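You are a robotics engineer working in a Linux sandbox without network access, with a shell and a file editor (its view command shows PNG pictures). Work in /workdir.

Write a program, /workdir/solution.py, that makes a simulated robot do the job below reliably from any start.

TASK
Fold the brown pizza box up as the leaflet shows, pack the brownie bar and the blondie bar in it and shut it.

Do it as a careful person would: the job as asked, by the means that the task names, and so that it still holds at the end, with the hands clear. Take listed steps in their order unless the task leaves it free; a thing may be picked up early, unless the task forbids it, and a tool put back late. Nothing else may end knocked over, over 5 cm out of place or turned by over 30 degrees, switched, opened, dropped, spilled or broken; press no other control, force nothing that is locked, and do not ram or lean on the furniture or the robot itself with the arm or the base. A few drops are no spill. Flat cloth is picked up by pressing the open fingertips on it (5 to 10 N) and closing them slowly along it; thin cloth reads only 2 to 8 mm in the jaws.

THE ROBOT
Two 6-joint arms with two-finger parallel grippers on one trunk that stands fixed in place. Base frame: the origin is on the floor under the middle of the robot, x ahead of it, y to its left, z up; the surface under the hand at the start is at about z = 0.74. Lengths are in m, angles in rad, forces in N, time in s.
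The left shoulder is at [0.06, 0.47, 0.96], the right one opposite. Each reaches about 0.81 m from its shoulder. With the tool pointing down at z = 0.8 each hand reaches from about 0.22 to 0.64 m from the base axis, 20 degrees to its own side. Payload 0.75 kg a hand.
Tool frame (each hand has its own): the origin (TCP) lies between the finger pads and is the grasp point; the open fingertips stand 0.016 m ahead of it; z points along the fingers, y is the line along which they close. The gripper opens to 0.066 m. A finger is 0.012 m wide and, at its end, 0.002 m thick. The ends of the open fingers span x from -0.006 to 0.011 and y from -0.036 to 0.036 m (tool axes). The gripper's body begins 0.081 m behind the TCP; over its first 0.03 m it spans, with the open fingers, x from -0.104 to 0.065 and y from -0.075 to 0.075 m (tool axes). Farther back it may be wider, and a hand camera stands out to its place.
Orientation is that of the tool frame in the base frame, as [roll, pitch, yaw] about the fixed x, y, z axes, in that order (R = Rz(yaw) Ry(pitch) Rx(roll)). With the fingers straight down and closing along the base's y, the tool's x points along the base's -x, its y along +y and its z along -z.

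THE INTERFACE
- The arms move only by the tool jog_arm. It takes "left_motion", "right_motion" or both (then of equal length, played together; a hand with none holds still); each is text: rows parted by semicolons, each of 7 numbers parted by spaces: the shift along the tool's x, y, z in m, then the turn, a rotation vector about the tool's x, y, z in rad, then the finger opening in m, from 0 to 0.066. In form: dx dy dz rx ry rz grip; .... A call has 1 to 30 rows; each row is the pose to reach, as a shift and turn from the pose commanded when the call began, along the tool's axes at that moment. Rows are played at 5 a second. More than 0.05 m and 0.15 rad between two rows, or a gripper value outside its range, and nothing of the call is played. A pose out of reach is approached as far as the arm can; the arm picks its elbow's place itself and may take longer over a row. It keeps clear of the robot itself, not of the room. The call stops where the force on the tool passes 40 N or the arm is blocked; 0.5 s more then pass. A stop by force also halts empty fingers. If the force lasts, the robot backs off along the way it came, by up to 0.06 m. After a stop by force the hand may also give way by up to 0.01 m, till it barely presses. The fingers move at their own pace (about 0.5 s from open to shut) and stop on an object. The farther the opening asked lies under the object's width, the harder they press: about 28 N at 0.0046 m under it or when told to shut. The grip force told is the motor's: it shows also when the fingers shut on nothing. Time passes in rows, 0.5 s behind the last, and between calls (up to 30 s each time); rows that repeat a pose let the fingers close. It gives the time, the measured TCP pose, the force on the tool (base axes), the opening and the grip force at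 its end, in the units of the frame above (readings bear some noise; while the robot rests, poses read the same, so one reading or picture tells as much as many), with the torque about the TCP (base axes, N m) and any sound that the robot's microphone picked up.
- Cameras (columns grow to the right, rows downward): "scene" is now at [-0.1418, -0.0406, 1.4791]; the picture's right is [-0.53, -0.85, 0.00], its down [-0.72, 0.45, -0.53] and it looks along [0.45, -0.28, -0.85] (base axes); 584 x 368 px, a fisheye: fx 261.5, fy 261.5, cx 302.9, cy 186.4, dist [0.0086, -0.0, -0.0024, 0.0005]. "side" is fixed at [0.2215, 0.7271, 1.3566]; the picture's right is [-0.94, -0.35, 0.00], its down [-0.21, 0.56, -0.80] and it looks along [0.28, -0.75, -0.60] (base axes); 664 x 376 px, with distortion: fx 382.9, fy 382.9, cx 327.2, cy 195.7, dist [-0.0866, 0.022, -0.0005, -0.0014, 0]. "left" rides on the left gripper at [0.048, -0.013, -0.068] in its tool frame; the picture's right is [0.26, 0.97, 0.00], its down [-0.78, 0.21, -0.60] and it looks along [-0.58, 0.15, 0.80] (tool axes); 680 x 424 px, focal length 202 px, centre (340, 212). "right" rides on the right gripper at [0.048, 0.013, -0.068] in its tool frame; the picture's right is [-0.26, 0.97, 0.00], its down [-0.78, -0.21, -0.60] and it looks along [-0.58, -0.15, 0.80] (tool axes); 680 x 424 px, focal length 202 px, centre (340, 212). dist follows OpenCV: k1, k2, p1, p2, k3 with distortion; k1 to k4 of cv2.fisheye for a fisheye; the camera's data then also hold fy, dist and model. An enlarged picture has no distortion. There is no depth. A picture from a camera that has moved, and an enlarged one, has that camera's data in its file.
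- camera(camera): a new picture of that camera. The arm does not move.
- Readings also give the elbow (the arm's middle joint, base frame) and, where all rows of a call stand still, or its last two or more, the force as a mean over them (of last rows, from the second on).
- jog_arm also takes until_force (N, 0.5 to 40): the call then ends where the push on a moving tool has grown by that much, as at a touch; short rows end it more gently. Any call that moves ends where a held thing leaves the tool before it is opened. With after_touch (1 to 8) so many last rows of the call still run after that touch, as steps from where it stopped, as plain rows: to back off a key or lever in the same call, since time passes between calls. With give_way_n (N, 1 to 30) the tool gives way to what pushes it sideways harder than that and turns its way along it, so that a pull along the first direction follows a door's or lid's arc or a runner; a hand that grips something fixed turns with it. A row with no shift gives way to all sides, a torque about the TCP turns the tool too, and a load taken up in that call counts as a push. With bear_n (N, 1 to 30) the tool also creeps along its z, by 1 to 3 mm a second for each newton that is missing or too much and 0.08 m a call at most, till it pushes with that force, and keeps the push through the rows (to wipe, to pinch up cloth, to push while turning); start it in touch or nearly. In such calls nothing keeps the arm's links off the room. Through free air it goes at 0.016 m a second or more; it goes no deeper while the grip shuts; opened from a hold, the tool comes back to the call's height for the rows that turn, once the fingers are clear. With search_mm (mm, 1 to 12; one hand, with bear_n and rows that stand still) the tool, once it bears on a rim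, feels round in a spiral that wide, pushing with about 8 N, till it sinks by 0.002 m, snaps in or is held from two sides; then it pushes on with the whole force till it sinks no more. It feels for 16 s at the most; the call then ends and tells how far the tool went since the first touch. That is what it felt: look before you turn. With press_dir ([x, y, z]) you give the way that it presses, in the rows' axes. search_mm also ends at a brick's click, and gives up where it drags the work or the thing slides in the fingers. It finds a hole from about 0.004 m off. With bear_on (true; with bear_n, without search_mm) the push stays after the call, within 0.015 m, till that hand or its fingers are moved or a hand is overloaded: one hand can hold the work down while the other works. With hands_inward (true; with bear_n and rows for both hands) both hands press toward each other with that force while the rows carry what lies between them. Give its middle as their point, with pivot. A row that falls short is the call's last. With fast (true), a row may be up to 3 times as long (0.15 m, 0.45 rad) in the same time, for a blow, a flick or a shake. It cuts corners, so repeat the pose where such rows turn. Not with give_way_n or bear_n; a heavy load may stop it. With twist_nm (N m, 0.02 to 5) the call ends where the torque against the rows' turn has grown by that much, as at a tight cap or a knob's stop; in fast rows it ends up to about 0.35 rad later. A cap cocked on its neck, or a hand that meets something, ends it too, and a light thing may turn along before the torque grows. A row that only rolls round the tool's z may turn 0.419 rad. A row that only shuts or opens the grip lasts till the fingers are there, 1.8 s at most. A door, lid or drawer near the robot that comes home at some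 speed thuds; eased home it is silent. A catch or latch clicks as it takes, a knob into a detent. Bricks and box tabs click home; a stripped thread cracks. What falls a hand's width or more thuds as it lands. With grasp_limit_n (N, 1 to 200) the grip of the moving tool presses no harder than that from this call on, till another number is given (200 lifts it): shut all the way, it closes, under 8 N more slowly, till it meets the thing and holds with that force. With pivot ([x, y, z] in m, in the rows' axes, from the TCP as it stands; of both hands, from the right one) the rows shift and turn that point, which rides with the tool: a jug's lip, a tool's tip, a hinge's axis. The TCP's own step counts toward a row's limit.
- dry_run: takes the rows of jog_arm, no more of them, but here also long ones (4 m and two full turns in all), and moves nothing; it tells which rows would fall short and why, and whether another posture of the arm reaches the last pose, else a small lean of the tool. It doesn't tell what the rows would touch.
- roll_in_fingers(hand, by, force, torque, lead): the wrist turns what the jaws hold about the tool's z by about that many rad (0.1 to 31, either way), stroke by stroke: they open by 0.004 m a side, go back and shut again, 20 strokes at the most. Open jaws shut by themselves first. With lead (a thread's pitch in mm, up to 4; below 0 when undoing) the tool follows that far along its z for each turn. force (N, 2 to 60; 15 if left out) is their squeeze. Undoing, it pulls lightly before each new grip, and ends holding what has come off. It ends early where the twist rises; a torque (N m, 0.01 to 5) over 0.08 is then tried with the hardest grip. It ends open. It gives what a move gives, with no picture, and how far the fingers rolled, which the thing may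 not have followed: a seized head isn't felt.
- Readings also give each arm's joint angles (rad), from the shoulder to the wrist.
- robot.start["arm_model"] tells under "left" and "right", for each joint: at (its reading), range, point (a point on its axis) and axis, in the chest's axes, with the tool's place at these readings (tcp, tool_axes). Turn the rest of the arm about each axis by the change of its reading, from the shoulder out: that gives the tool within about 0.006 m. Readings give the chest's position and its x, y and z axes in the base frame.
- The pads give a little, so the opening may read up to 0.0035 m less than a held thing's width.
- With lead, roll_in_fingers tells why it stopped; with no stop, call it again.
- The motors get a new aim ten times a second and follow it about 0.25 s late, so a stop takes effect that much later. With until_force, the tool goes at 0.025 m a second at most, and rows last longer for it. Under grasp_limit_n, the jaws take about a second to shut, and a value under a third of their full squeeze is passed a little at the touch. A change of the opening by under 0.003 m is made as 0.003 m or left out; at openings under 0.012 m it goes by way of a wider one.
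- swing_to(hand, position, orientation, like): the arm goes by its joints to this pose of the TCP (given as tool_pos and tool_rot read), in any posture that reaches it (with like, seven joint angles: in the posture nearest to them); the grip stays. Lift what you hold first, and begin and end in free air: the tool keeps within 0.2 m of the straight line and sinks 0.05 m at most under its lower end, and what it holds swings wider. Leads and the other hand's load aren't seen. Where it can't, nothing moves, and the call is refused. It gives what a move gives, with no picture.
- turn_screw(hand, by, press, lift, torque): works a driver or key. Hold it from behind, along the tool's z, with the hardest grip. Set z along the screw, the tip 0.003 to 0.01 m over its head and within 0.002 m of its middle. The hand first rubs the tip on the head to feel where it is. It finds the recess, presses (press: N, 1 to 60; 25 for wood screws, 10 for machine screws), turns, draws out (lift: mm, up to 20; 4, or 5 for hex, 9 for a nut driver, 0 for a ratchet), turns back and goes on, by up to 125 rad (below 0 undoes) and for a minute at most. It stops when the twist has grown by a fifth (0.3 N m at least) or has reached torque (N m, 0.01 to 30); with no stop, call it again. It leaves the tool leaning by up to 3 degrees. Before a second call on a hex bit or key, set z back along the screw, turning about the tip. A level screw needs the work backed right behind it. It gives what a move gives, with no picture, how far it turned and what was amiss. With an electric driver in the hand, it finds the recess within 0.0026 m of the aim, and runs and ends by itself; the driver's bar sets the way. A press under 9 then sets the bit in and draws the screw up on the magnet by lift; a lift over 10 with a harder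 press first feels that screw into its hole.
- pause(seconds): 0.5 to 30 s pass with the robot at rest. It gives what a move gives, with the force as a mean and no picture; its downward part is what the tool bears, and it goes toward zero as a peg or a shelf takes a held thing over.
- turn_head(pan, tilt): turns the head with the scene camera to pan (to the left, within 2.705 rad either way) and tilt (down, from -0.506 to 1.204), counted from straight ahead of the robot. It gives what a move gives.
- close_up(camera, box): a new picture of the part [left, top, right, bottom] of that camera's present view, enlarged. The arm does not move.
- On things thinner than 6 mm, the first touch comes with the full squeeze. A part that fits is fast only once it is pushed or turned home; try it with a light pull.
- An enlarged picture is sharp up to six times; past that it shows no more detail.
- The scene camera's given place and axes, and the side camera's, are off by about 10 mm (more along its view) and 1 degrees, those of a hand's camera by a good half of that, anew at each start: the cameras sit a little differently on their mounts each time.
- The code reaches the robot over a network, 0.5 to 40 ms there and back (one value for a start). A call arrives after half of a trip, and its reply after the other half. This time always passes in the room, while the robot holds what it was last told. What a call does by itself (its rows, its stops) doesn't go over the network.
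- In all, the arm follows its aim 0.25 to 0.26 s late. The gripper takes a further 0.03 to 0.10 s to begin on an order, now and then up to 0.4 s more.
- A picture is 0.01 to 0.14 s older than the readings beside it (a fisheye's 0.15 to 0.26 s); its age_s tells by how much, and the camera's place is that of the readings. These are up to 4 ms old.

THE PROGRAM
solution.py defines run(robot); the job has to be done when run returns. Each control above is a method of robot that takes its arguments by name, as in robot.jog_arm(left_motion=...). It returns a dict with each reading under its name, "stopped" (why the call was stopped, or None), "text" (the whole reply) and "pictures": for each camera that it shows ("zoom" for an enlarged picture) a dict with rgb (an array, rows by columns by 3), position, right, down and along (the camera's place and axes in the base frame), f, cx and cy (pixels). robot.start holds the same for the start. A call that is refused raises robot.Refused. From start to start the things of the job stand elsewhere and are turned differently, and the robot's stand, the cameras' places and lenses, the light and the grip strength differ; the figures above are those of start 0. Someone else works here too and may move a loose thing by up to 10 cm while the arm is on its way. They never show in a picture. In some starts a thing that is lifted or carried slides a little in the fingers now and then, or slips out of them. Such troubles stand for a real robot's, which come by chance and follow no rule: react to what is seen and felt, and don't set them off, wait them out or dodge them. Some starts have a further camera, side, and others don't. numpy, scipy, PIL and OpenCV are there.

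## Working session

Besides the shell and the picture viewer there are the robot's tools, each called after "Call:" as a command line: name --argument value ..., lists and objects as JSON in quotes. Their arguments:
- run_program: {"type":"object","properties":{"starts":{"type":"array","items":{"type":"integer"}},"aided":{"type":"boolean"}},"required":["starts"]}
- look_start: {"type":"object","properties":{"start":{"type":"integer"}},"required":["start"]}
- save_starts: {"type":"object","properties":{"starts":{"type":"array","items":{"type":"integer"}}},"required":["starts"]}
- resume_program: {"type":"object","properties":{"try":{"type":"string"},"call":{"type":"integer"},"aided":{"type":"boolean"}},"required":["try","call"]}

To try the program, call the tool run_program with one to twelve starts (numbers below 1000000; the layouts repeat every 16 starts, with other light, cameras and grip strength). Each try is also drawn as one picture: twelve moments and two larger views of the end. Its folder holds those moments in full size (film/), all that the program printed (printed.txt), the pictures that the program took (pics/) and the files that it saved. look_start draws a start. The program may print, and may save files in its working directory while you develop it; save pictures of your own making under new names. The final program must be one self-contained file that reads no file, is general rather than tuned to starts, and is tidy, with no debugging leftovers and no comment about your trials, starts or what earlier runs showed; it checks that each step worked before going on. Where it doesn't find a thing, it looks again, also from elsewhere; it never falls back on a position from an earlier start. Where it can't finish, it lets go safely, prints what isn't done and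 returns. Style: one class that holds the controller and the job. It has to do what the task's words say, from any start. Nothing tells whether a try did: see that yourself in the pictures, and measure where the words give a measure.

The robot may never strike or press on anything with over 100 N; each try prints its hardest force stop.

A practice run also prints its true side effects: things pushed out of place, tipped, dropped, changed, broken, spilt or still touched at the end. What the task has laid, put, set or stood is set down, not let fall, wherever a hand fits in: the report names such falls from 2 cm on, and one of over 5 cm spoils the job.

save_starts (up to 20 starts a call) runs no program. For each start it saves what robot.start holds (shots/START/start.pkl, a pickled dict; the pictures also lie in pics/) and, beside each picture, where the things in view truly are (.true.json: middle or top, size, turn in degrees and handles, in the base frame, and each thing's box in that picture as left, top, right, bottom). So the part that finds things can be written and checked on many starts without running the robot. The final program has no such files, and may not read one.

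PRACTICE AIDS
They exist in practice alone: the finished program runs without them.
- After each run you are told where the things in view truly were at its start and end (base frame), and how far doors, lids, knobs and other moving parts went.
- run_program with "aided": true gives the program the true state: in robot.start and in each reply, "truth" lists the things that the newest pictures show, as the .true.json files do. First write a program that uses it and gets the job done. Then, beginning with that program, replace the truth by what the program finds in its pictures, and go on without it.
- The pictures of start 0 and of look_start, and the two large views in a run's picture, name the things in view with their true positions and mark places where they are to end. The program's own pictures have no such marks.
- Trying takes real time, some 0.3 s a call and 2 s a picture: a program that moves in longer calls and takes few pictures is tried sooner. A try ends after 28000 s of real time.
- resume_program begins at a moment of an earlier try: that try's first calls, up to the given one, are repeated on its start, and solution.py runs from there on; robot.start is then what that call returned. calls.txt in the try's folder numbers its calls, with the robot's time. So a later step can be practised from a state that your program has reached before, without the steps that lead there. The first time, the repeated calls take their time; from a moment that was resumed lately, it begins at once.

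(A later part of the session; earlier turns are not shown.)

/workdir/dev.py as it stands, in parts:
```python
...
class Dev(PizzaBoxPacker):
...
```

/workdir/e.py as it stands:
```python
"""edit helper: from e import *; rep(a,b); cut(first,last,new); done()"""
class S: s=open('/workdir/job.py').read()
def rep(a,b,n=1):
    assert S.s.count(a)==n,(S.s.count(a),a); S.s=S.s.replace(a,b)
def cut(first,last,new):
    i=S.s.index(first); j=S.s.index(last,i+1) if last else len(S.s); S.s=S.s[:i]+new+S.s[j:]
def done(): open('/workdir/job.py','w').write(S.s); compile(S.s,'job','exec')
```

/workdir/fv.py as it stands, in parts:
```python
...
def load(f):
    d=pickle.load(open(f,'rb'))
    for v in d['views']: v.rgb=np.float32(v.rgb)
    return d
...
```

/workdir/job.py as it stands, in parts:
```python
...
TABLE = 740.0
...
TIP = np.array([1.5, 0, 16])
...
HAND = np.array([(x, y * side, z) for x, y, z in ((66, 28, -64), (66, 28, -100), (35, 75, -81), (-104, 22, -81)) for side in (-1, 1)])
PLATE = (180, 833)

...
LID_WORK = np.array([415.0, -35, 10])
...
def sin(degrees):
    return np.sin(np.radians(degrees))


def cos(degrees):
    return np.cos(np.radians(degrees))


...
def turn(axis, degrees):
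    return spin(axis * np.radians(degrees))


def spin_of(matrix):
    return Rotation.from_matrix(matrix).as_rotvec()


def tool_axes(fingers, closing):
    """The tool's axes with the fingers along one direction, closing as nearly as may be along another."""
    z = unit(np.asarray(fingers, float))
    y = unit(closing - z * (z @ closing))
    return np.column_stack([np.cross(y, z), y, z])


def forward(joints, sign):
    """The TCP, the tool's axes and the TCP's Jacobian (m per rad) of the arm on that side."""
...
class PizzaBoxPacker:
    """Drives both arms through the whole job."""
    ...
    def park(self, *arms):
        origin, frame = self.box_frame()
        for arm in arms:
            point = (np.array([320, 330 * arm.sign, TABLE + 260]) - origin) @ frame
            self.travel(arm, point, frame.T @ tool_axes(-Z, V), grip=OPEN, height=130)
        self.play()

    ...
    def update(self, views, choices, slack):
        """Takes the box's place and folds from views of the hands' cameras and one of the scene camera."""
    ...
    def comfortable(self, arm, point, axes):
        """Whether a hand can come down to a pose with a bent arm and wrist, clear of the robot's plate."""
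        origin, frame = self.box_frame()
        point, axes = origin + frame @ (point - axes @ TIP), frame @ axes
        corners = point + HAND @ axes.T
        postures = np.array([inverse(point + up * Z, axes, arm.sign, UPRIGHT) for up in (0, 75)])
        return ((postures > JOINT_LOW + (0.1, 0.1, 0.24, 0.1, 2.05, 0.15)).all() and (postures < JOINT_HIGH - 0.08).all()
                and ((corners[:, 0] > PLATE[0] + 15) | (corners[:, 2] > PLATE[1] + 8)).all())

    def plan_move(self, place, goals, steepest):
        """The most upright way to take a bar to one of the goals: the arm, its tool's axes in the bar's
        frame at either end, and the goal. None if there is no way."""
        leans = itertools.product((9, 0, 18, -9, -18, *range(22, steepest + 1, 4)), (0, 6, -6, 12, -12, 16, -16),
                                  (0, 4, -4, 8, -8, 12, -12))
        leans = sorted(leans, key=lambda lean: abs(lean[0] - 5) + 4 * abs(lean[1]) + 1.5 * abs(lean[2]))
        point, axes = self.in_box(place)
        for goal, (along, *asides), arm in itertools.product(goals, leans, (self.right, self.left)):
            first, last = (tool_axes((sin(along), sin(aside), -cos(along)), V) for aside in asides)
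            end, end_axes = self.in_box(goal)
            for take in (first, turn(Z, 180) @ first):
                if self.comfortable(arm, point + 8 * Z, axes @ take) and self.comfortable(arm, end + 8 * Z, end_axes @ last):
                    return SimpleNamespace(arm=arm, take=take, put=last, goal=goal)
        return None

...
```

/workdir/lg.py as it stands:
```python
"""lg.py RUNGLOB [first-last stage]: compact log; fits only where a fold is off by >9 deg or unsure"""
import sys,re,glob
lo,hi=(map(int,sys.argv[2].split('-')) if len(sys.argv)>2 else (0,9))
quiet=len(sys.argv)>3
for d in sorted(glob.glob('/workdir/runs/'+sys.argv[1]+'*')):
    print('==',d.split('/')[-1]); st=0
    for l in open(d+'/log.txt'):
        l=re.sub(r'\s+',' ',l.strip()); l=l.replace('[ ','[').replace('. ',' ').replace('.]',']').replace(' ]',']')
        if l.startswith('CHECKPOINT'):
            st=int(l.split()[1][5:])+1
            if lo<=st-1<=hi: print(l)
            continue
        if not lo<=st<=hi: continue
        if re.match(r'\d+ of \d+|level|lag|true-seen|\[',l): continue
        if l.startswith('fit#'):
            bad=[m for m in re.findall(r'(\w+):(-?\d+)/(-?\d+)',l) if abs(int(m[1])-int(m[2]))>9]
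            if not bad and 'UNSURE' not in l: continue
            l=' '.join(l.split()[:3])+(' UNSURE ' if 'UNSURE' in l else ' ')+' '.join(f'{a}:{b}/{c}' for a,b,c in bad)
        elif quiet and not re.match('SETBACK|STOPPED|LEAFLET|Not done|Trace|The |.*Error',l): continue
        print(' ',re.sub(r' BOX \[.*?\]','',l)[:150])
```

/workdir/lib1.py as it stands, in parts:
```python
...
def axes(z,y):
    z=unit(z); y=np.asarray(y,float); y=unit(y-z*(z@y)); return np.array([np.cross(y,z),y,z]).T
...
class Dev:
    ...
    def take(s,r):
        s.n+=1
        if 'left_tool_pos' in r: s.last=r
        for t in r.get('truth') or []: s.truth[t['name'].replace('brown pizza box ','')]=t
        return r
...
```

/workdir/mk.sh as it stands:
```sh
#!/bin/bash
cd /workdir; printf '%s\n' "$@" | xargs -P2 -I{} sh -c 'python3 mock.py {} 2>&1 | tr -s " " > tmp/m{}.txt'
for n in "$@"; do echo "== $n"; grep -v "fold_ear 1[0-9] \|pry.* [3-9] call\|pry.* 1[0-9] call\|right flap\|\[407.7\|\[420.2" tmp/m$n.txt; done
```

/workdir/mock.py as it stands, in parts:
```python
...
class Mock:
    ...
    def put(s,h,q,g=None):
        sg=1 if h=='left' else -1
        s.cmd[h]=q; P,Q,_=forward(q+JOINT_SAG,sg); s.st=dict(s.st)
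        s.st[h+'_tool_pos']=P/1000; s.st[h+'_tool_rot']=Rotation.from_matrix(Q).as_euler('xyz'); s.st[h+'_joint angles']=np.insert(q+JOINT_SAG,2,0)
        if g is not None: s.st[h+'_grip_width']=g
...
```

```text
truly, parts that move: brown pizza box right side turns from 90 (shut) to 0 (open) degrees: 0 at the start, 0 to 145.5 on the way, 89.3 at the end; brown pizza box back wall turns from 90 (shut) to 0 (open) degrees: -0 at the start, -1.3 to 90.5 on the way, 90.2 at the end; brown pizza box front wall turns from 90 (shut) to 0 (open) degrees: -0 at the start, -0.2 to 94.7 on the way, 89.5 at the end; brown pizza box left side turns from 90 (shut) to 0 (open) degrees: 0 at the start, 0 to 142.8 on the way, 89.5 at the end; brown pizza box right back ear turns from 90 (shut) to 0 (open) degrees: 0 at the start, -17.3 to 149.7 on the way, 89.8 at the end; brown pizza box right front ear turns from 90 (shut) to 0 (open) degrees: -0 at the start, -17.4 to 134.7 on the way, 89.6 at the end; brown pizza box wall top turns from 90 (shut) to 0 (open) degrees: -0 at the start, -0 to 91.4 on the way, 87.7 at the end; brown pizza box inner wall turns from 90 (shut) to 0 (open) degrees: -0 at the start, -0.1 to 125.5 on the way, 91.5 at the end
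0 setbacks

start 87: the program ran to its end; ended at 851 s after 397 calls; force stops 0; side effects: none; picture: runs/069_start87/film.png
truly, at the start (base frame, m): brown pizza box middle [0.388, 0.051, 0.741], turned 32.0 degrees; brownie bar middle [0.291, -0.314, 0.75], turned 18.0 degrees; brown pizza box inside top [0.388, 0.052, 0.742], turned 32.0 degrees; blondie bar middle [0.513, -0.29, 0.75], turned 16.0 degrees; brown pizza box left side middle [0.29, -0.012, 0.741], turned to 0.0 degrees (shut 90.0, open 0.0); brown pizza box front wall middle [0.453, -0.051, 0.741], turned to -0.0 degrees (shut 90.0, open 0.0); brown pizza box back wall middle [0.324, 0.153, 0.741], turned to -0.0 degrees (shut 90.0, open 0.0); brown pizza box left front ear middle [0.355, -0.114, 0.741], turned to -0.0 degrees (shut 90.0, open 0.0); brown pizza box left back ear middle [0.225, 0.09, 0.741], turned to 0.0 degrees (shut 90.0, open 0.0); brown pizza box wall top middle [0.468, -0.075, 0.741], turned to -0.0 degrees (shut 90.0, open 0.0); brown pizza box right side middle [0.487, 0.114, 0.741], turned to 0.0 degrees (shut 90.0, open 0.0); brown pizza box inner wall middle [0.483, -0.098, 0.741], turned to -0.0 degrees (shut 90.0, open 0.0); brown pizza box right front ear middle [0.552, 0.011, 0.741], turned to -0.0 degrees (shut 90.0, open 0.0); brown pizza box right back ear middle [0.422, 0.215, 0.741], turned to 0.0 degrees (shut 90.0, open 0.0); brown pizza box lid middle [0.261, 0.252, 0.741], turned to 0.0 degrees (shut 90.0, open 0.0); brown pizza box left lid wing middle [0.167, 0.197, 0.741], turned to 0.0 degrees (shut 90.0, open 0.0)
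truly, at the end (base frame, m): brown pizza box middle [0.408, -0.039, 0.741], turned 9.0 degrees; brownie bar middle [0.406, 0.005, 0.752], turned 9.0 degrees; brown pizza box inside top [0.408, -0.038, 0.742], turned 9.0 degrees; blondie bar middle [0.417, -0.068, 0.752], turned 9.0 degrees; brown pizza box left front ear middle [0.361, -0.14, 0.767], turned to 89.6 degrees (shut 90.0, open 0.0); brown pizza box wall top middle [0.423, -0.13, 0.793], turned to 85.8 degrees (shut 90.0, open 0.0); brown pizza box front wall middle [0.423, -0.132, 0.767], turned to 89.5 degrees (shut 90.0, open 0.0); brown pizza box inner wall middle [0.422, -0.127, 0.768], turned to 93.4 degrees (shut 90.0, open 0.0); brown pizza box lid flap middle [0.422, -0.125, 0.768], turned to 89.1 degrees (shut 90.0, open 0.0); brown pizza box right front ear middle [0.484, -0.12, 0.767], turned to 89.6 degrees (shut 90.0, open 0.0); brown pizza box left lid wing middle [0.322, -0.052, 0.77], turned to 91.5 degrees (shut 90.0, open 0.0); brown pizza box left side middle [0.318, -0.053, 0.767], turned to 89.2 degrees (shut 90.0, open 0.0); brown pizza box back wall middle [0.393, 0.055, 0.767], turned to 89.9 degrees (shut 90.0, open 0.0); brown pizza box left back ear middle [0.331, 0.043, 0.767], turned to 89.6 degrees (shut 90.0, open 0.0); brown pizza box lid middle [0.408, -0.035, 0.791], turned to 91.1 degrees (shut 90.0, open 0.0); brown pizza box right back ear middle [0.457, 0.062, 0.767], turned to 89.6 degrees (shut 90.0, open 0.0)
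truly, parts that move: brown pizza box left side turns from 90 (shut) to 0 (open) degrees: 0 at the start, 0 to 144.8 on the way, 89.2 at the end; brown pizza box front wall turns from 90 (shut) to 0 (open) degrees: -0 at the start, -0.1 to 93.3 on the way, 89.5 at the end; brown pizza box back wall turns from 90 (shut) to 0 (open) degrees: -0 at the start, -0.7 to 90.5 on the way, 89.9 at the end; brown pizza box left front ear turns from 90 (shut) to 0 (open) degrees: -0 at the start, -13.1 to 134.5 on the way, 89.6 at the end; brown pizza box left back ear turns from 90 (shut) to 0 (open) degrees: 0 at the start, -13.2 to 148.5 on the way, 89.6 at the end; brown pizza box wall top turns from 90 (shut) to 0 (open) degrees: -0 at the start, -0 to 90.4 on the way, 85.8 at the end; brown pizza box right side turns from 90 (shut) to 0 (open) degrees: 0 at the start, 0 to 141.4 on the way, 89.2 at the end; brown pizza box inner wall turns from 90 (shut) to 0 (open) degrees: -0 at the start, -0 to 125.9 on the way, 93.4 at the end
0 setbacks
```

```bash
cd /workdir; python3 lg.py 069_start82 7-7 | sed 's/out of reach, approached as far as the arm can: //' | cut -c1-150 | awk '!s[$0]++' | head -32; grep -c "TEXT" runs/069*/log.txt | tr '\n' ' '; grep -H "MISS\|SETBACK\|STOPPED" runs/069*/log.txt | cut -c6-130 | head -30
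```

```text
== 069_start82
  blondie 0.95 [450 -324 2] back=27 lid=-3 flap=64
  brownie 0.92 [310 -320 10]
  brownie 0.89 [308.5 -323 12]
  brownie 0.53 [259 -393.5 19.5]
  brownie 0.91 [253 -396.5 18]
  TEXT ["right hand row 2 (row 2: the arm would meet the robot's body; short by 0.008 m and 0.0 rad)"]
  TEXT ["right hand row 1 (row 1: the arm would meet the robot's body; short by 0.004 m and 0.0 rad)"]
  SETBACK an arm cannot go its way
  box 0.82 [406 -40 7.7]
  blondie 0.96 [450 -324 2]
  brownie 0.82 [258 -392 18]
  brownie 0.91 [252 -396.5 18]
  TEXT ["right hand row 2 (row 2: the arm would meet the robot's body; short by 0.012 m and 0.0 rad)"]
  TEXT ["right hand row 1 (row 1: the arm would meet the robot's body; short by 0.005 m and 0.0 rad)"]
  TEXT ["right hand row 1 (row 1: the arm would meet the robot's body; short by 0.006 m and 0.0 rad)"]
  brownie 0.91 [253.5 -396.5 16.5]
  TEXT ["right hand row 2 (row 2: the arm would meet the robot's body; short by 0.01 m and 0.0 rad)"]
  brownie 0.84 [258 -392 18]
  brownie 0.91 [253.5 -396.5 18]
  TEXT ["right hand row 1 (row 1: the arm would meet the robot's body; short by 0.003 m and 0.0 rad)"]
  blondie 0.97 [450 -324 2]
  brownie 0.90 [253.5 -395 18]
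  TEXT ["right hand row 2 (row 2: the arm would meet the robot's body; short by 0.007 m and 0.0 rad)"]
  TEXT ["right hand row 2 (row 2: the arm would meet the robot's body; short by 0.006 m and 0.0 rad)"]
  TEXT ["right hand row 2 (row 2: the arm would meet the robot's body; short by 0.005 m and 0.0 rad)"]
  TEXT ["right hand row 1 (row 1: the arm would meet the robot's body; short by 0.012 m and 0.017 rad)"]
  brownie 0.90 [253.5 -396.5 18]
  TEXT ["right hand row 1 (row 1: the arm would meet the robot's body; short by 0.016 m and 0.017 rad)"]
  TEXT ["right hand row 1 (row 1: the arm would meet the robot's body; short by 0.009 m and 0.0 rad)"]
  TEXT ["right hand row 1 (row 1: the arm would meet the robot's body; short by 0.008 m and 0.0 rad)"]
  TEXT ["right hand row 1 (row 1: the arm would meet the robot's body; short by 0.011 m and 0.0 rad)"]
runs/069_start49/log.txt:6 runs/069_start65/log.txt:0 runs/069_start66/log.txt:0 runs/069_start78/log.txt:0 runs/069_start80/log.txt:0 runs/069_start81/log.txt:0 runs/069_start82/log.txt:34 runs/069_start83/log.txt:0 runs/069_start84/log.txt:0 runs/069_start85/log.txt:0 runs/069_start86/log.txt:0 runs/069_start87/log.txt:0 069_start49/log.txt:MISS 94 note_miss/crease_side left 15
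069_start49/log.txt:SETBACK the inner wall did not come down 
069_start49/log.txt:SETBACK an arm cannot go its way 
069_start49/log.txt:MISS 317 note_miss/pinch_fold left 15
069_start49/log.txt:STOPPED 393 grip_bar/pick_bar stopped in row 4 (right hand): the held thing left the tool; the commanded 
069_start65/log.txt:MISS 94 note_miss/crease_side left 16
069_start65/log.txt:MISS 316 note_miss/move_bar right 15
069_start80/log.txt:MISS 94 note_miss/crease_side left 15
069_start80/log.txt:MISS 320 note_miss/move_bar right 20
069_start81/log.txt:MISS 94 note_miss/crease_side left 16
069_start81/log.txt:MISS 108 note_miss/crease_side right 15
069_start81/log.txt:STOPPED 152 roll_inner_wall/lock_front stopped in row 7 (right hand): the held thing left the tool; the c
069_start82/log.txt:SETBACK an arm cannot go its way 
069_start82/log.txt:SETBACK an arm cannot go its way 
069_start82/log.txt:SETBACK an arm cannot go its way 
069_start82/log.txt:SETBACK an arm cannot go its way 
069_start82/log.txt:SETBACK an arm cannot go its way 
069_start85/log.txt:MISS 94 note_miss/crease_side left 15
069_start86/log.txt:MISS 94 note_miss/crease_side left 17
```

```bash
cd /workdir && cat > solution.py <<'EOF'
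import sys; sys.path.insert(0,'/workdir')
from dev import *
def run(robot):
    J=Dev(robot); J.park(*J.arms); out=[]; first=True
    for arm in (J.right,):
        p0,R0,_=forward(arm.sent,arm.sign)
        for y in(-470,-395,-320,-200):
            for yaw,lean,z in((0,0,8),(0,10,8),(0,-12,8),(0,0,36),(0,0,80),(180,0,8),(90,0,8),(40,0,8),(-40,0,8)):
                R=turn(Z,yaw)@tool_axes((sin(lean),0,-cos(lean)),V); rows=[]; xs=np.arange(340,170,-6.)
                for x in xs:
                    P=np.array([x,y,TABLE+z])-R@TIP
                    rows.append(' '.join(f'{v:.5f}' for v in(*(P-p0)@R0/1000,*spin_of(R0.T@R),.066)))
                try: t=robot.dry_run(right_motion=';'.join(rows))['text']
                except robot.Refused as e: t=str(e)
                if first: print(t[:600]); first=False
                out.append((y,yaw,lean,z,R,xs,t))
    pickle.dump(out,open('dry.pkl','wb'))
EOF
```

```text
(no output)
```

Call:
run_program --starts '[2]' --aided true

```text
start 2: the program ran to its end; ended at 5 s after 37 calls; force stops 0; side effects: none; picture: runs/070_start2/film.png
truly, at the start (base frame, m): brown pizza box middle [0.359, -0.051, 0.741], turned 2.0 degrees; brownie bar middle [0.309, -0.322, 0.75], turned 11.0 degrees; brown pizza box inside top [0.359, -0.05, 0.742], turned 2.0 degrees; blondie bar middle [0.451, -0.327, 0.75], turned 1.0 degrees; brown pizza box left side middle [0.242, -0.055, 0.741], turned to 0.0 degrees (shut 90.0, open 0.0); brown pizza box left back ear middle [0.237, 0.064, 0.741], turned to 0.0 degrees (shut 90.0, open 0.0); brown pizza box back wall middle [0.354, 0.07, 0.741], turned to -0.0 degrees (shut 90.0, open 0.0); brown pizza box left front ear middle [0.247, -0.177, 0.741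], turned to -0.0 degrees (shut 90.0, open 0.0); brown pizza box front wall middle [0.364, -0.171, 0.741], turned to -0.0 degrees (shut 90.0, open 0.0); brown pizza box wall top middle [0.365, -0.2, 0.741], turned to -0.0 degrees (shut 90.0, open 0.0); brown pizza box right side middle [0.476, -0.046, 0.741], turned to 0.0 degrees (shut 90.0, open 0.0); brown pizza box inner wall middle [0.366, -0.228, 0.741], turned to -0.0 degrees (shut 90.0, open 0.0); brown pizza box right back ear middle [0.471, 0.074, 0.741], turned to 0.0 degrees (shut 90.0, open 0.0); brown pizza box left lid wing middle [0.241, 0.186, 0.741], turned to 0.0 degrees (shut 90.0, open 0.0); brown pizza box right front ear middle [0.48, -0.168, 0.741], turned to -0.0 degrees (shut 90.0, open 0.0); brown pizza box lid middle [0.349, 0.187, 0.741], turned to 0.0 degrees (shut 90.0, open 0.0)
truly, at the end (base frame, m): brown pizza box middle [0.359, -0.051, 0.741], turned 2.0 degrees; brownie bar middle [0.309, -0.322, 0.75], turned 11.0 degrees; brown pizza box inside top [0.359, -0.05, 0.742], turned 2.0 degrees; blondie bar middle [0.451, -0.327, 0.75], turned 1.0 degrees; brown pizza box lid flap middle [0.345, 0.3, 0.741], turned to 0.0 degrees (shut 90.0, open 0.0); brown pizza box inner wall middle [0.366, -0.228, 0.741], turned to -0.0 degrees (shut 90.0, open 0.0); brown pizza box wall top middle [0.365, -0.2, 0.741], turned to -0.0 degrees (shut 90.0, open 0.0); brown pizza box lid middle [0.349, 0.187, 0.741], turned to 0.0 degrees (shut 90.0, open 0.0); brown pizza box front wall middle [0.364, -0.171, 0.741], turned to -0.0 degrees (shut 90.0, open 0.0); brown pizza box left front ear middle [0.247, -0.177, 0.741], turned to -0.0 degrees (shut 90.0, open 0.0); brown pizza box left lid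 wing middle [0.241, 0.186, 0.741], turned to 0.0 degrees (shut 90.0, open 0.0); brown pizza box right lid wing middle [0.458, 0.195, 0.741], turned to 0.0 degrees (shut 90.0, open 0.0); brown pizza box right front ear middle [0.48, -0.168, 0.741], turned to -0.0 degrees (shut 90.0, open 0.0); brown pizza box back wall middle [0.354, 0.07, 0.741], turned to -0.0 degrees (shut 90.0, open 0.0); brown pizza box left side middle [0.242, -0.055, 0.741], turned to 0.0 degrees (shut 90.0, open 0.0); brown pizza box left back ear middle [0.237, 0.064, 0.741], turned to 0.0 degrees (shut 90.0, open 0.0)
truly, parts that move: brown pizza box left side turns from 90 (shut) to 0 (open) degrees: 0 at the start, 0 to 0 on the way, 0 at the end; brown pizza box left back ear turns from 90 (shut) to 0 (open) degrees: 0 at the start, 0 to 0 on the way, 0 at the end; brown pizza box back wall turns from 90 (shut) to 0 (open) degrees: -0 at the start, -0 to -0 on the way, -0 at the end; brown pizza box left front ear turns from 90 (shut) to 0 (open) degrees: -0 at the start, -0 to -0 on the way, -0 at the end; brown pizza box front wall turns from 90 (shut) to 0 (open) degrees: -0 at the start, -0 to -0 on the way, -0 at the end; brown pizza box wall top turns from 90 (shut) to 0 (open) degrees: -0 at the start, -0 to -0 on the way, -0 at the end; brown pizza box right side turns from 90 (shut) to 0 (open) degrees: 0 at the start, 0 to 0 on the way, 0 at the end; brown pizza box inner wall turns from 90 (shut) to 0 (open) degrees: -0 at the start, -0 to -0 on the way, -0 at the end
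right hand would fall short: row 19, 20, 21, 22, 23, 24, 25, 26, 27, 28, 29 (row 19: the arm would meet the robot's body; short by 0.005 m and 0.0 rad; no clear posture reaches the last pose from here)
```

```bash
cd /workdir && cat > t28.py <<'EOF'
from job import *
import pickle
np.set_printoptions(precision=0,suppress=True)
for y,yaw,lean,z,R,xs,t in pickle.load(open('runs/070_start2/dry.pkl','rb')):
    m=re.search(r'\(row (\d+): ([^;]*); short by ([\d.]+)',t)
    if not m: print(y,yaw,lean,z,'|',t[:60]); continue
    x=xs[int(m[1])-1]+1000*float(m[3]); C=np.array([x,y,TABLE+z])-R@TIP+HAND@R.T
    d=np.hypot(np.maximum(C[:,0]-180,0),np.maximum(C[:,2]-833,0)); k=d.argmin()
    print(y,yaw,lean,z,'| x',x,m[2][-12:],'gap',round(d[k]),C[k,[0,2]],'minx',C[C[:,0].argmin(),[0,2]])
EOF
python3 t28.py; python3 - <<'EOF'
import sys; sys.path.insert(0,'/workdir')
from mock import *
import pickle
J=PizzaBoxPacker(Mock(2)); J.__dict__.update({k:v for k,v in pickle.load(open('/workdir/runs/069_start82/stage6.pkl','rb')).items() if k in('box','angles','arms','left','right')})
p=J.plan_move(np.array([253,-396.5,18]),[J.box+turn(Z,J.box[2])@(0,42,0)],26); R=turn(Z,18)@p.take
print(p.arm.name,R.round(2),(np.array([253,-396.5,748])-R@TIP+HAND@R.T).round()[:,[0,2]].tolist(),np.degrees(J.right.offsets).round(1))
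EOF
```

```text
-470 0 0 8 | x 237.0 robot's body gap 0 [172. 828.] minx [172. 828.]
-470 0 10 8 | x 261.0 robot's body gap 4 [184. 816.] minx [177. 851.]
-470 0 -12 8 | x 213.0 robot's body gap 7 [167. 840.] minx [167. 840.]
-470 0 0 36 | x 232.0 robot's body gap 23 [168. 856.] minx [168. 856.]
-470 0 0 80 | x 204.0 robot's body gap 67 [140. 900.] minx [140. 900.]
-470 180 0 8 | x 344.0 he shoulder) gap 60 [238. 845.] minx [238. 845.]
-470 90 0 8 | x 254.0 robot's body gap 12 [179. 845.] minx [179. 845.]
-470 40 0 8 | x 240.0 robot's body gap 0 [173. 828.] minx [166. 845.]
-470 -40 0 8 | x 240.0 robot's body gap 0 [173. 828.] minx [166. 845.]
-395 0 0 8 | x 237.0 robot's body gap 0 [172. 828.] minx [172. 828.]
-395 0 10 8 | x 261.0 robot's body gap 4 [184. 816.] minx [177. 851.]
-395 0 -12 8 | x 194.0 robot's body gap 7 [148. 840.] minx [148. 840.]
-395 0 0 36 | x 206.0 robot's body gap 23 [142. 856.] minx [142. 856.]
-395 0 0 80 | x 193.0 robot's body gap 67 [128. 900.] minx [128. 900.]
-395 180 0 8 | x 369.0 he shoulder) gap 84 [264. 845.] minx [264. 845.]
-395 90 0 8 | x 255.0 robot's body gap 12 [180. 845.] minx [180. 845.]
-395 40 0 8 | x 240.0 robot's body gap 0 [173. 828.] minx [166. 845.]
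-395 -40 0 8 | x 240.0 robot's body gap 0 [173. 828.] minx [166. 845.]
-320 0 0 8 | x 237.0 robot's body gap 0 [172. 828.] minx [172. 828.]
-320 0 10 8 | x 260.0 robot's body gap 3 [183. 816.] minx [176. 851.]
-320 0 -12 8 | x 194.0 robot's body gap 7 [148. 840.] minx [148. 840.]
-320 0 0 36 | x 206.0 robot's body gap 23 [142. 856.] minx [142. 856.]
-320 0 0 80 | x 192.0 robot's body gap 67 [128. 900.] minx [128. 900.]
-320 180 0 8 | x 385.0 he shoulder) gap 100 [280. 845.] minx [280. 845.]
-320 90 0 8 | x 255.0 robot's body gap 12 [180. 845.] minx [180. 845.]
-320 40 0 8 | x 240.0 robot's body gap 0 [173. 828.] minx [166. 845.]
-320 -40 0 8 | x 240.0 robot's body gap 0 [173. 828.] minx [166. 845.]
-200 0 0 8 | x 238.0 robot's body gap 0 [174. 828.] minx [174. 828.]
-200 0 10 8 | x 260.0 robot's body gap 3 [183. 816.] minx [176. 851.]
-200 0 -12 8 | x 194.0 robot's body gap 7 [148. 840.] minx [148. 840.]
-200 0 0 36 | x 207.0 robot's body gap 23 [142. 856.] minx [142. 856.]
-200 0 0 80 | x 191.0 robot's body gap 67 [126. 900.] minx [126. 900.]
-200 180 0 8 | x 412.0 he shoulder) gap 127 [306. 845.] minx [306. 845.]
-200 90 0 8 | x 256.0 robot's body gap 12 [181. 845.] minx [181. 845.]
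-200 40 0 8 | x 240.0 robot's body gap 0 [173. 828.] minx [166. 845.]
-200 -40 0 8 | x 240.0 robot's body gap 0 [173. 828.] minx [166. 845.]
right [[ 0.95  0.31  0.03]
 [ 0.31 -0.95 -0.1 ]
 [ 0.    0.1  -0.99]] [[303.0, 825.0], [320.0, 830.0], [302.0, 860.0], [319.0, 866.0], [259.0, 837.0], [305.0, 852.0], [143.0, 842.0], [156.0, 847.0]] [-0.6 -0.7  0.5  1.8  0.1  2.6]
```

```bash
cd /workdir && cat > edit4.py <<'EOF'
from e import *
rep("""        corners = point + HAND @ axes.T
""","""        beyond = (point + HAND @ axes.T)[:, ::2] - PLATE
""")
rep("""                and ((corners[:, 0] > PLATE[0] + 15) | (corners[:, 2] > PLATE[1] + 8)).all())""",
"""                and np.linalg.norm(np.maximum(beyond, 0), axis=1).min() > 24 and beyond[:, 0].min() > -25)""")
rep("(9, 0, 18, -9, -18, *range(22, steepest + 1, 4))","(9, 0, 18, -9, -18, -26, -34, *range(22, steepest + 1, 4))")
rep("PLATE = (180, 833)","# How far ahead and how high the plate that carries the arms reaches.\nPLATE = (180, 833)")
done()
EOF
PYTHONPATH=. python3 edit4.py && cat > t29.py <<'EOF'
from mock import *
import time
J=PizzaBoxPacker(Mock(2)); J.box=LID_WORK
goals=[J.box+turn(Z,J.box[2])@(0,v,0) for v in(42,-30)]
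for y in(-430,-320,-220):
  for x in(190,210,230,250,280):
    o=[]
    for yaw in(-40,-15,15,40,80):
        t=time.time(); p=J.plan_move(np.array([x,y,yaw]),goals,26)
        if p:
            R=turn(Z,yaw)@p.take; o.append(f"{p.arm.name[0]}{'c' if R[0,0]<0 else 'F'}{np.degrees(np.arcsin(p.put[0,2])):.0f}/{np.degrees(np.arcsin(p.take[1,2])):.0f}")
        else: o.append('--')
    print(x,y,*o)
EOF
python3 t29.py; python3 - <<'EOF'
import glob,json
L=[]
for n in range(16):
    T={t['name']:t for f in glob.glob(f'/workdir/shots/{n}/pics/*.true.json') for t in json.load(open(f))['things']}
    L.append([n]+[(round(T[k]['centre'][0]*1000),round(T[k]['centre'][1]*1000),round(T[k]['yaw'])) for k in('brownie bar','blondie bar')])
print(L)
EOF
```

```text
190 -430 -- -- -- -- --
210 -430 rF26/0 rF26/-6 rF26/12 rF22/6 --
230 -430 rF18/0 rF18/-6 rF18/12 rF18/0 rc0/12
250 -430 rF9/0 rF9/0 rF9/6 rF9/0 rF9/12
280 -430 rF9/0 rF9/0 rc0/0 rF9/0 rF9/0
190 -320 -- -- -- -- --
210 -320 rF26/0 rF26/-6 -- rF18/12 --
230 -320 rF18/0 rF18/0 rF22/-6 rF18/12 rc0/12
250 -320 rF9/0 rF9/0 rF9/0 rF9/6 rF9/12
280 -320 rF9/0 rF9/0 rc0/0 rc0/0 rF9/0
190 -220 -- -- -- -- --
210 -220 rF26/0 rF26/-6 rF26/6 -- --
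230 -220 rF18/0 rF18/0 rF18/0 rF22/-6 rc0/12
250 -220 rF9/0 rF9/0 rF9/0 rF9/-6 rF9/12
280 -220 rF9/0 rF9/0 rF9/0 rc0/0 rF9/0
[[0, (297, -291, 17), (534, -290, 3)], [1, (328, -312, 1), (521, -363, 18)], [2, (309, -322, 11), (451, -327, 1)], [3, (482, -91, 43), (623, -92, 31)], [4, (293, -313, 20), (483, -318, -19)], [5, (284, -301, 9), (453, -312, 29)], [6, (306, -319, 12), (463, -345, 21)], [7, (291, -314, 18), (513, -290, 16)], [8, (350, -322, 3), (568, -339, 27)], [9, (497, -100, 44), (635, 196, 5)], [10, (310, -298, 15), (525, -291, -6)], [11, (351, -347, -5), (547, -322, 31)], [12, (341, -297, 18), (564, -325, -41)], [13, (351, -344, -17), (551, -327, -21)], [14, (471, -60, 56), (600, 160, 66)], [15, (366, -290, 5), (652, -264, 9)]]
```

```bash
cd /workdir; grep -H "^pinch \|^roll" runs/069*/log.txt | sed -E 's/ BOX.*//; s/ +/ /g; s/ (FS|NS|FFE|NFE)=[0-9]+//g; s/runs.069_start//; s/.log.txt//' | cut -c1-75 | awk -F: '{if($1!=p) printf "\n%s", $1; p=$1; printf " | %s", $2}' | cut -c1-330; echo; grep -h "^HIGH" runs/069*/log.txt | awk '{gsub(/[\[\]]/," "); f=sqrt($5^2+$6^2+$7^2); k=$3" "$4; if(f>m[k]) m[k]=f; n[k]++} END{for(k in m) printf "%s n=%d max=%.0f; ", k,n[k],m[k]}'
```

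```text
49 | roll 41 err [-1.8 12.6 14.1] front=95 top=19 inner=57 | roll 34 err [-0.7 18. 20.8] front=93 top=16 inner=72 | roll 33 err [-3.7 10.2 9.3] front=90 top=15 inner=101 | pinch 17.4 [ 56.4 -85.9 38.9] top=29 inner=117 | roll 41 err [-5.1 10.6 4.6] front=78 top=16 inner=93 | roll 32 err [-5.2 10.6 7.2] front=82 top=18 inner=106 
65 | roll 42 err [-0.1 9.5 14.2] front=87 top=12 inner=73 | roll 32 err [-3.5 8.5 4.2] front=89 top=10 inner=118 | pinch 4.9 [ 56.1 -91.6 33.4] top=53 inner=127
66 | roll 41 err [-1.4 12.2 14. ] front=91 top=15 inner=67 | roll 32 err [-2.9 10.4 7.3] front=87 top=11 inner=109 | pinch 5.2 [ 54.3 -92.9 24.1] front=90 top=54 inner=126
78 | roll 41 err [ 0.6 7.7 11.1] front=83 top=12 inner=77 | roll 32 err [-0.1 10.5 13. ] front=85 top=10 inner=94 | pinch 4.9 [ 55.5 -92.6 27.6] front=90 top=53 inner=126
80 | roll 41 err [ 0.9 10.2 10.9] front=86 top=12 inner=76 | roll 33 err [-1.5 12.9 6.9] front=87 top=9 inner=105 | pinch 5.1 [ 55.4 -91.7 22.8] front=90 top=54 inner=126
81 | roll 41 err [ 2.2 11.3 14.3] front=91 top=16 inner=64 | roll 32 err [ 0.3 10.5 8.5] front=86 top=12 inner=105 | pinch 4.9 [ 56.8 -93.2 21.5] front=90 top=54 inner=126
82 | roll 42 err [-1.9 12.6 14.3] front=89 top=15 inner=67 | roll 32 err [-2.5 11.7 9.3] front=87 top=10 inner=104 | pinch 5.0 [ 54.7 -91.7 27.1] front=90 top=54 inner=126
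83 | roll 41 err [ 0.6 11. 10.6] front=85 top=12 inner=74 back=0 | roll 33 err [-0.7 10.8 8.1] front=86 top=10 inner=100 | pinch 5.0 [ 56.1 -92.4 22.6] front=90 top=54 inner=126
84 | roll 41 err [-0.4 8.8 12. ] front=84 top=12 inner=78 | roll 33 err [-2.7 11.3 8.8] front=87 top=10 inner=105 | pinch 5.2 [ 55.1 -91.7 24.8] front=90 top=54 inner=126
85 | roll 42 err [-0.4 9.1 12.2] front=85 top=12 inner=75 | roll 34 err [-2. 12.4 11.5] front=86 top=9 inner=98 | pinch 5.1 [ 55.1 -91.4 27.5] front=90 top=54 inner=126
86 | roll 41 err [-0.5 12.5 15.2] front=91 top=19 inner=60 | roll 33 err [-2.1 8.7 6.2] front=87 top=15 inner=108 | pinch 5.1 [ 54.3 -93.6 22.8] front=90 top=54 inner=126
87 | roll 41 err [ 0.5 9.9 13.6] front=87 top=20 inner=63 | roll 32 err [-1.2 10.5 6.9] front=87 top=16 inner=102 | pinch 5.0 [ 55.2 -92.8 24.3] front=90 top=54 inner=126

catch/pry right n=3 max=34; crease_side/raise_sides right n=6 max=36; hold/pry_side left n=2 max=34; pry/pry_side left n=9 max=36; catch/pry left n=2 max=34; pry/raise_front left n=8 max=36; pry/pry_side right n=3 max=35; roll_inner_wall/lock_front left n=2 max=33; 
```

```bash
cd /workdir && python3 build.py dev && ./mk.sh 3 5 9 14 15 12 2>&1 | grep -v "fold_ear 8" | cut -c1-150
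```

```text
== 3
WARN moved brownie [ 594. -220. 25.1] 52
WARN moved blondie [ 550. -180. 30.6] 340
time 792 calls 389
== 5
plate grip_bar/pick_bar 12 call 259 row 3 [ 321. 334. 1015.] [ 272. -305. 754.] [ 66. 28. -88.]
time 701 calls 324
== 9
WARN moved brownie [ 586. -208. 26.5] 52
time 767 calls 370
== 14
WARN moved brownie [ 594. -220. 25.1] 52
time 771 calls 371
== 15
leaflet pick_bar/move_bar 1 call 277 row 13 [ 321. 334. 1015.] [ 635. -274. 852.] [ -6. -33. 10.]
leaflet grip_bar/pick_bar 1 call 286 row 0 [ 321. 334. 1015.] [ 653. -254. 786.] [-52. -11. -94.]
leaflet limit_grip/grip_bar 1 call 285 row 0 [ 321. 334. 1015.] [ 653. -254. 786.] [-52. -11. -94.]
leaflet move_bar/pack_bar 1 call 288 row 4 [ 321. 334. 1015.] [ 631. -244. 826.] [-91. -0. -81.]
time 704 calls 324
== 12
leaflet pick_bar/move_bar 17 call 280 row 2 [ 321. 334. 1015.] [ 558. -335. 773.] [-15. 49. -14.]
leaflet grip_bar/pick_bar 6 call 283 row 4 [ 321. 334. 1015.] [ 557. -335. 746.] [-17. 52. -20.]
leaflet limit_grip/grip_bar 11 call 285 row 0 [ 321. 334. 1015.] [ 569. -314. 783.] [-3. 36. 16.]
time 703 calls 324
```

Call:
run_program --starts '[82,88,89,90,91,92,93,94,95,96,97,99]' --aided true

```text
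start 82: the program ran to its end; ended at 829 s after 390 calls; force stops 0; side effects: none; picture: runs/071_start82/film.png
truly, at the start (base frame, m): brown pizza box middle [0.359, -0.051, 0.741], turned 2.0 degrees; brownie bar middle [0.309, -0.322, 0.75], turned 11.0 degrees; brown pizza box inside top [0.359, -0.05, 0.742], turned 2.0 degrees; blondie bar middle [0.451, -0.327, 0.75], turned 1.0 degrees; brown pizza box left side middle [0.242, -0.055, 0.741], turned to 0.0 degrees (shut 90.0, open 0.0); brown pizza box left back ear middle [0.237, 0.064, 0.741], turned to 0.0 degrees (shut 90.0, open 0.0); brown pizza box back wall middle [0.354, 0.07, 0.741], turned to -0.0 degrees (shut 90.0, open 0.0); brown pizza box left front ear middle [0.247, -0.177, 0.741], turned to -0.0 degrees (shut 90.0, open 0.0); brown pizza box front wall middle [0.364, -0.171, 0.741], turned to -0.0 degrees (shut 90.0, open 0.0); brown pizza box right side middle [0.476, -0.046, 0.741], turned to 0.0 degrees (shut 90.0, open 0.0); brown pizza box wall top middle [0.365, -0.2, 0.741], turned to -0.0 degrees (shut 90.0, open 0.0); brown pizza box right back ear middle [0.471, 0.074, 0.741], turned to 0.0 degrees (shut 90.0, open 0.0); brown pizza box left lid wing middle [0.241, 0.186, 0.741], turned to 0.0 degrees (shut 90.0, open 0.0); brown pizza box lid middle [0.349, 0.187, 0.741], turned to 0.0 degrees (shut 90.0, open 0.0); brown pizza box inner wall middle [0.366, -0.228, 0.741], turned to -0.0 degrees (shut 90.0, open 0.0); brown pizza box right front ear middle [0.48, -0.168, 0.741], turned to -0.0 degrees (shut 90.0, open 0.0)
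truly, at the end (base frame, m): brown pizza box middle [0.403, -0.037, 0.741], turned 11.0 degrees; brownie bar middle [0.395, 0.006, 0.752], turned 11.0 degrees; brown pizza box inside top [0.403, -0.036, 0.742], turned 11.0 degrees; blondie bar middle [0.408, -0.063, 0.752], turned 12.0 degrees; brown pizza box left front ear middle [0.359, -0.139, 0.767], turned to 89.6 degrees (shut 90.0, open 0.0); brown pizza box wall top middle [0.42, -0.128, 0.793], turned to 86.0 degrees (shut 90.0, open 0.0); brown pizza box front wall middle [0.42, -0.13, 0.767], turned to 89.5 degrees (shut 90.0, open 0.0); brown pizza box inner wall middle [0.419, -0.125, 0.768], turned to 93.2 degrees (shut 90.0, open 0.0); brown pizza box lid flap middle [0.419, -0.123, 0.766], turned to 87.8 degrees (shut 90.0, open 0.0); brown pizza box right front ear middle [0.481, -0.117, 0.767], turned to 89.6 degrees (shut 90.0, open 0.0); brown pizza box left lid wing middle [0.317, -0.052, 0.769], turned to 91.4 degrees (shut 90.0, open 0.0); brown pizza box left side middle [0.313, -0.054, 0.767], turned to 89.4 degrees (shut 90.0, open 0.0); brown pizza box back wall middle [0.386, 0.056, 0.767], turned to 89.3 degrees (shut 90.0, open 0.0); brown pizza box left back ear middle [0.324, 0.042, 0.767], turned to 89.6 degrees (shut 90.0, open 0.0); brown pizza box lid middle [0.402, -0.033, 0.79], turned to 92.4 degrees (shut 90.0, open 0.0); brown pizza box right back ear middle [0.449, 0.065, 0.767], turned to 89.6 degrees (shut 90.0, open 0.0)
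truly, parts that move: brown pizza box left side turns from 90 (shut) to 0 (open) degrees: 0 at the start, 0 to 144.9 on the way, 89.4 at the end; brown pizza box left back ear turns from 90 (shut) to 0 (open) degrees: 0 at the start, -9.3 to 148.9 on the way, 89.6 at the end; brown pizza box back wall turns from 90 (shut) to 0 (open) degrees: -0 at the start, -0.7 to 90.5 on the way, 89.3 at the end; brown pizza box left front ear turns from 90 (shut) to 0 (open) degrees: -0 at the start, -8.9 to 134.7 on the way, 89.6 at the end; brown pizza box front wall turns from 90 (shut) to 0 (open) degrees: -0 at the start, -0.2 to 93.6 on the way, 89.5 at the end; brown pizza box right side turns from 90 (shut) to 0 (open) degrees: 0 at the start, 0 to 144.2 on the way, 89.3 at the end; brown pizza box wall top turns from 90 (shut) to 0 (open) degrees: -0 at the start, -0 to 89.8 on the way, 86 at the end; brown pizza box right back ear turns from 90 (shut) to 0 (open) degrees: 0 at the start, -13 to 151.6 on the way, 89.6 at the end
0 setbacks

start 88: the program ran to its end; ended at 840 s after 401 calls; force stops 0; side effects: none; picture: runs/071_start88/film.png
truly, at the start (base frame, m): brown pizza box middle [0.431, 0.024, 0.741], turned 6.0 degrees; brownie bar middle [0.35, -0.322, 0.75], turned 3.0 degrees; brown pizza box inside top [0.431, 0.025, 0.742], turned 6.0 degrees; blondie bar middle [0.568, -0.339, 0.75], turned 27.0 degrees; brown pizza box left side middle [0.314, 0.012, 0.741], turned to 0.0 degrees (shut 90.0, open 0.0); brown pizza box left back ear middle [0.303, 0.132, 0.741], turned to 0.0 degrees (shut 90.0, open 0.0); brown pizza box back wall middle [0.419, 0.144, 0.741], turned to -0.0 degrees (shut 90.0, open 0.0);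 brown pizza box left front ear middle [0.327, -0.109, 0.741], turned to -0.0 degrees (shut 90.0, open 0.0); brown pizza box front wall middle [0.443, -0.096, 0.741], turned to -0.0 degrees (shut 90.0, open 0.0); brown pizza box right side middle [0.548, 0.035, 0.741], turned to 0.0 degrees (shut 90.0, open 0.0); brown pizza box wall top middle [0.445, -0.125, 0.741], turned to -0.0 degrees (shut 90.0, open 0.0); brown pizza box left lid wing middle [0.3, 0.254, 0.741], turned to 0.0 degrees (shut 90.0, open 0.0); brown pizza box right back ear middle [0.536, 0.154, 0.741], turned to 0.0 degrees (shut 90.0, open 0.0); brown pizza box lid middle [0.408, 0.26, 0.741], turned to 0.0 degrees (shut 90.0, open 0.0); brown pizza box inner wall middle [0.448, -0.153, 0.741], turned to -0.0 degrees (shut 90.0, open 0.0); brown pizza box right front ear middle [0.559, -0.086, 0.741], turned to -0.0 degrees (shut 90.0, open 0.0)
truly, at the end (base frame, m): brown pizza box middle [0.411, -0.047, 0.741], turned 9.0 degrees; brownie bar middle [0.416, -0.005, 0.752], turned 9.0 degrees; brown pizza box inside top [0.411, -0.046, 0.742], turned 9.0 degrees; blondie bar middle [0.423, -0.079, 0.752], turned 9.0 degrees; brown pizza box left front ear middle [0.365, -0.148, 0.767], turned to 89.6 degrees (shut 90.0, open 0.0); brown pizza box wall top middle [0.426, -0.138, 0.793], turned to 87.6 degrees (shut 90.0, open 0.0); brown pizza box front wall middle [0.426, -0.141, 0.767], turned to 89.5 degrees (shut 90.0, open 0.0); brown pizza box inner wall middle [0.426, -0.135, 0.768], turned to 91.6 degrees (shut 90.0, open 0.0); brown pizza box lid flap middle [0.425, -0.133, 0.769], turned to 89.9 degrees (shut 90.0, open 0.0); brown pizza box left lid wing middle [0.325, -0.061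, 0.771], turned to 91.4 degrees (shut 90.0, open 0.0); brown pizza box left side middle [0.321, -0.062, 0.767], turned to 89.5 degrees (shut 90.0, open 0.0); brown pizza box lid middle [0.411, -0.044, 0.792], turned to 90.4 degrees (shut 90.0, open 0.0); brown pizza box back wall middle [0.396, 0.046, 0.767], turned to 90.3 degrees (shut 90.0, open 0.0); brown pizza box left back ear middle [0.334, 0.034, 0.767], turned to 89.8 degrees (shut 90.0, open 0.0); brown pizza box right back ear middle [0.459, 0.054, 0.767], turned to 89.8 degrees (shut 90.0, open 0.0); brown pizza box right lid wing middle [0.497, -0.033, 0.771], turned to 90.5 degrees (shut 90.0, open 0.0)
truly, parts that move: brown pizza box left side turns from 90 (shut) to 0 (open) degrees: 0 at the start, 0 to 141.7 on the way, 89.5 at the end; brown pizza box left back ear turns from 90 (shut) to 0 (open) degrees: 0 at the start, -5.2 to 149.3 on the way, 89.8 at the end; brown pizza box back wall turns from 90 (shut) to 0 (open) degrees: -0 at the start, -1.2 to 90.5 on the way, 90.3 at the end; brown pizza box left front ear turns from 90 (shut) to 0 (open) degrees: -0 at the start, -5 to 134.3 on the way, 89.6 at the end; brown pizza box front wall turns from 90 (shut) to 0 (open) degrees: -0 at the start, -0.2 to 90.5 on the way, 89.5 at the end; brown pizza box right side turns from 90 (shut) to 0 (open) degrees: 0 at the start, 0 to 140.9 on the way, 89.2 at the end; brown pizza box wall top turns from 90 (shut) to 0 (open) degrees: -0 at the start, -0 to 90.6 on the way, 87.6 at the end; brown pizza box left lid wing turns from 90 (shut) to 0 (open) degrees: 0 at the start, 0 to 153.1 on the way, 91.4 at the end
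0 setbacks

start 89: the program ran to its end; ended at 951 s after 463 calls; force stops 0; side effects: none; picture: runs/071_start89/film.png
truly, at the start (base frame, m): brown pizza box middle [0.344, 0.151, 0.741], turned 25.0 degrees; brownie bar middle [0.497, -0.1, 0.75], turned 44.0 degrees; brown pizza box inside top [0.343, 0.152, 0.742], turned 25.0 degrees; blondie bar middle [0.635, 0.196, 0.75], turned 5.0 degrees; brown pizza box right back ear middle [0.398, 0.309, 0.741], turned to 0.0 degrees (shut 90.0, open 0.0); brown pizza box back wall middle [0.292, 0.26, 0.741], turned to -0.0 degrees (shut 90.0, open 0.0); brown pizza box right lid wing middle [0.339, 0.416, 0.741], turned to 0.0 degrees (shut 90.0, open 0.0); brown pizza box right side middle [0.45, 0.201, 0.741], turned to 0.0 degrees (shut 90.0, open 0.0); brown pizza box lid middle [0.243, 0.366, 0.741], turned to 0.0 degrees (shut 90.0, open 0.0); brown pizza box left front ear middle [0.29, -0.009, 0.741], turned to -0.0 degrees (shut 90.0, open 0.0); brown pizza box left back ear middle [0.187, 0.21, 0.741], turned to 0.0 degrees (shut 90.0, open 0.0); brown pizza box wall top middle [0.407, 0.016, 0.741], turned to -0.0 degrees (shut 90.0, open 0.0); brown pizza box front wall middle [0.395, 0.042, 0.741], turned to -0.0 degrees (shut 90.0, open 0.0); brown pizza box inner wall middle [0.419, -0.009, 0.741], turned to -0.0 degrees (shut 90.0, open 0.0); brown pizza box left lid wing middle [0.143, 0.323, 0.741], turned to 0.0 degrees (shut 90.0, open 0.0); brown pizza box left side middle [0.238, 0.101, 0.741], turned to 0.0 degrees (shut 90.0, open 0.0)
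truly, at the end (base frame, m): brown pizza box middle [0.394, -0.043, 0.741], turned 15.0 degrees; brownie bar middle [0.409, -0.068, 0.752], turned 15.0 degrees; brown pizza box inside top [0.394, -0.042, 0.742], turned 15.0 degrees; blondie bar middle [0.386, 0.002, 0.752], turned 16.0 degrees; brown pizza box left front ear middle [0.358, -0.149, 0.767], turned to 89.6 degrees (shut 90.0, open 0.0); brown pizza box wall top middle [0.418, -0.133, 0.793], turned to 87.4 degrees (shut 90.0, open 0.0); brown pizza box front wall middle [0.418, -0.135, 0.767], turned to 89.5 degrees (shut 90.0, open 0.0); leaflet middle [0.412, 0.591, 0.873], turned -46.0 degrees; brown pizza box inner wall middle [0.417, -0.13, 0.768], turned to 91.8 degrees (shut 90.0, open 0.0); brown pizza box lid flap middle [0.417, -0.128, 0.767], turned to 89.3 degrees (shut 90.0, open 0.0); brown pizza box left lid wing middle [0.31, -0.066, 0.77], turned to 91.3 degrees (shut 90.0, open 0.0); brown pizza box right front ear middle [0.478, -0.117, 0.767], turned to 89.6 degrees (shut 90.0, open 0.0); brown pizza box left side middle [0.306, -0.067, 0.767], turned to 89.2 degrees (shut 90.0, open 0.0); brown pizza box lid middle [0.393, -0.04, 0.791], turned to 91.0 degrees (shut 90.0, open 0.0); brown pizza box back wall middle [0.37, 0.048, 0.767], turned to 90.2 degrees (shut 90.0, open 0.0); brown pizza box right back ear middle [0.432, 0.062, 0.767], turned to 89.8 degrees (shut 90.0, open 0.0)
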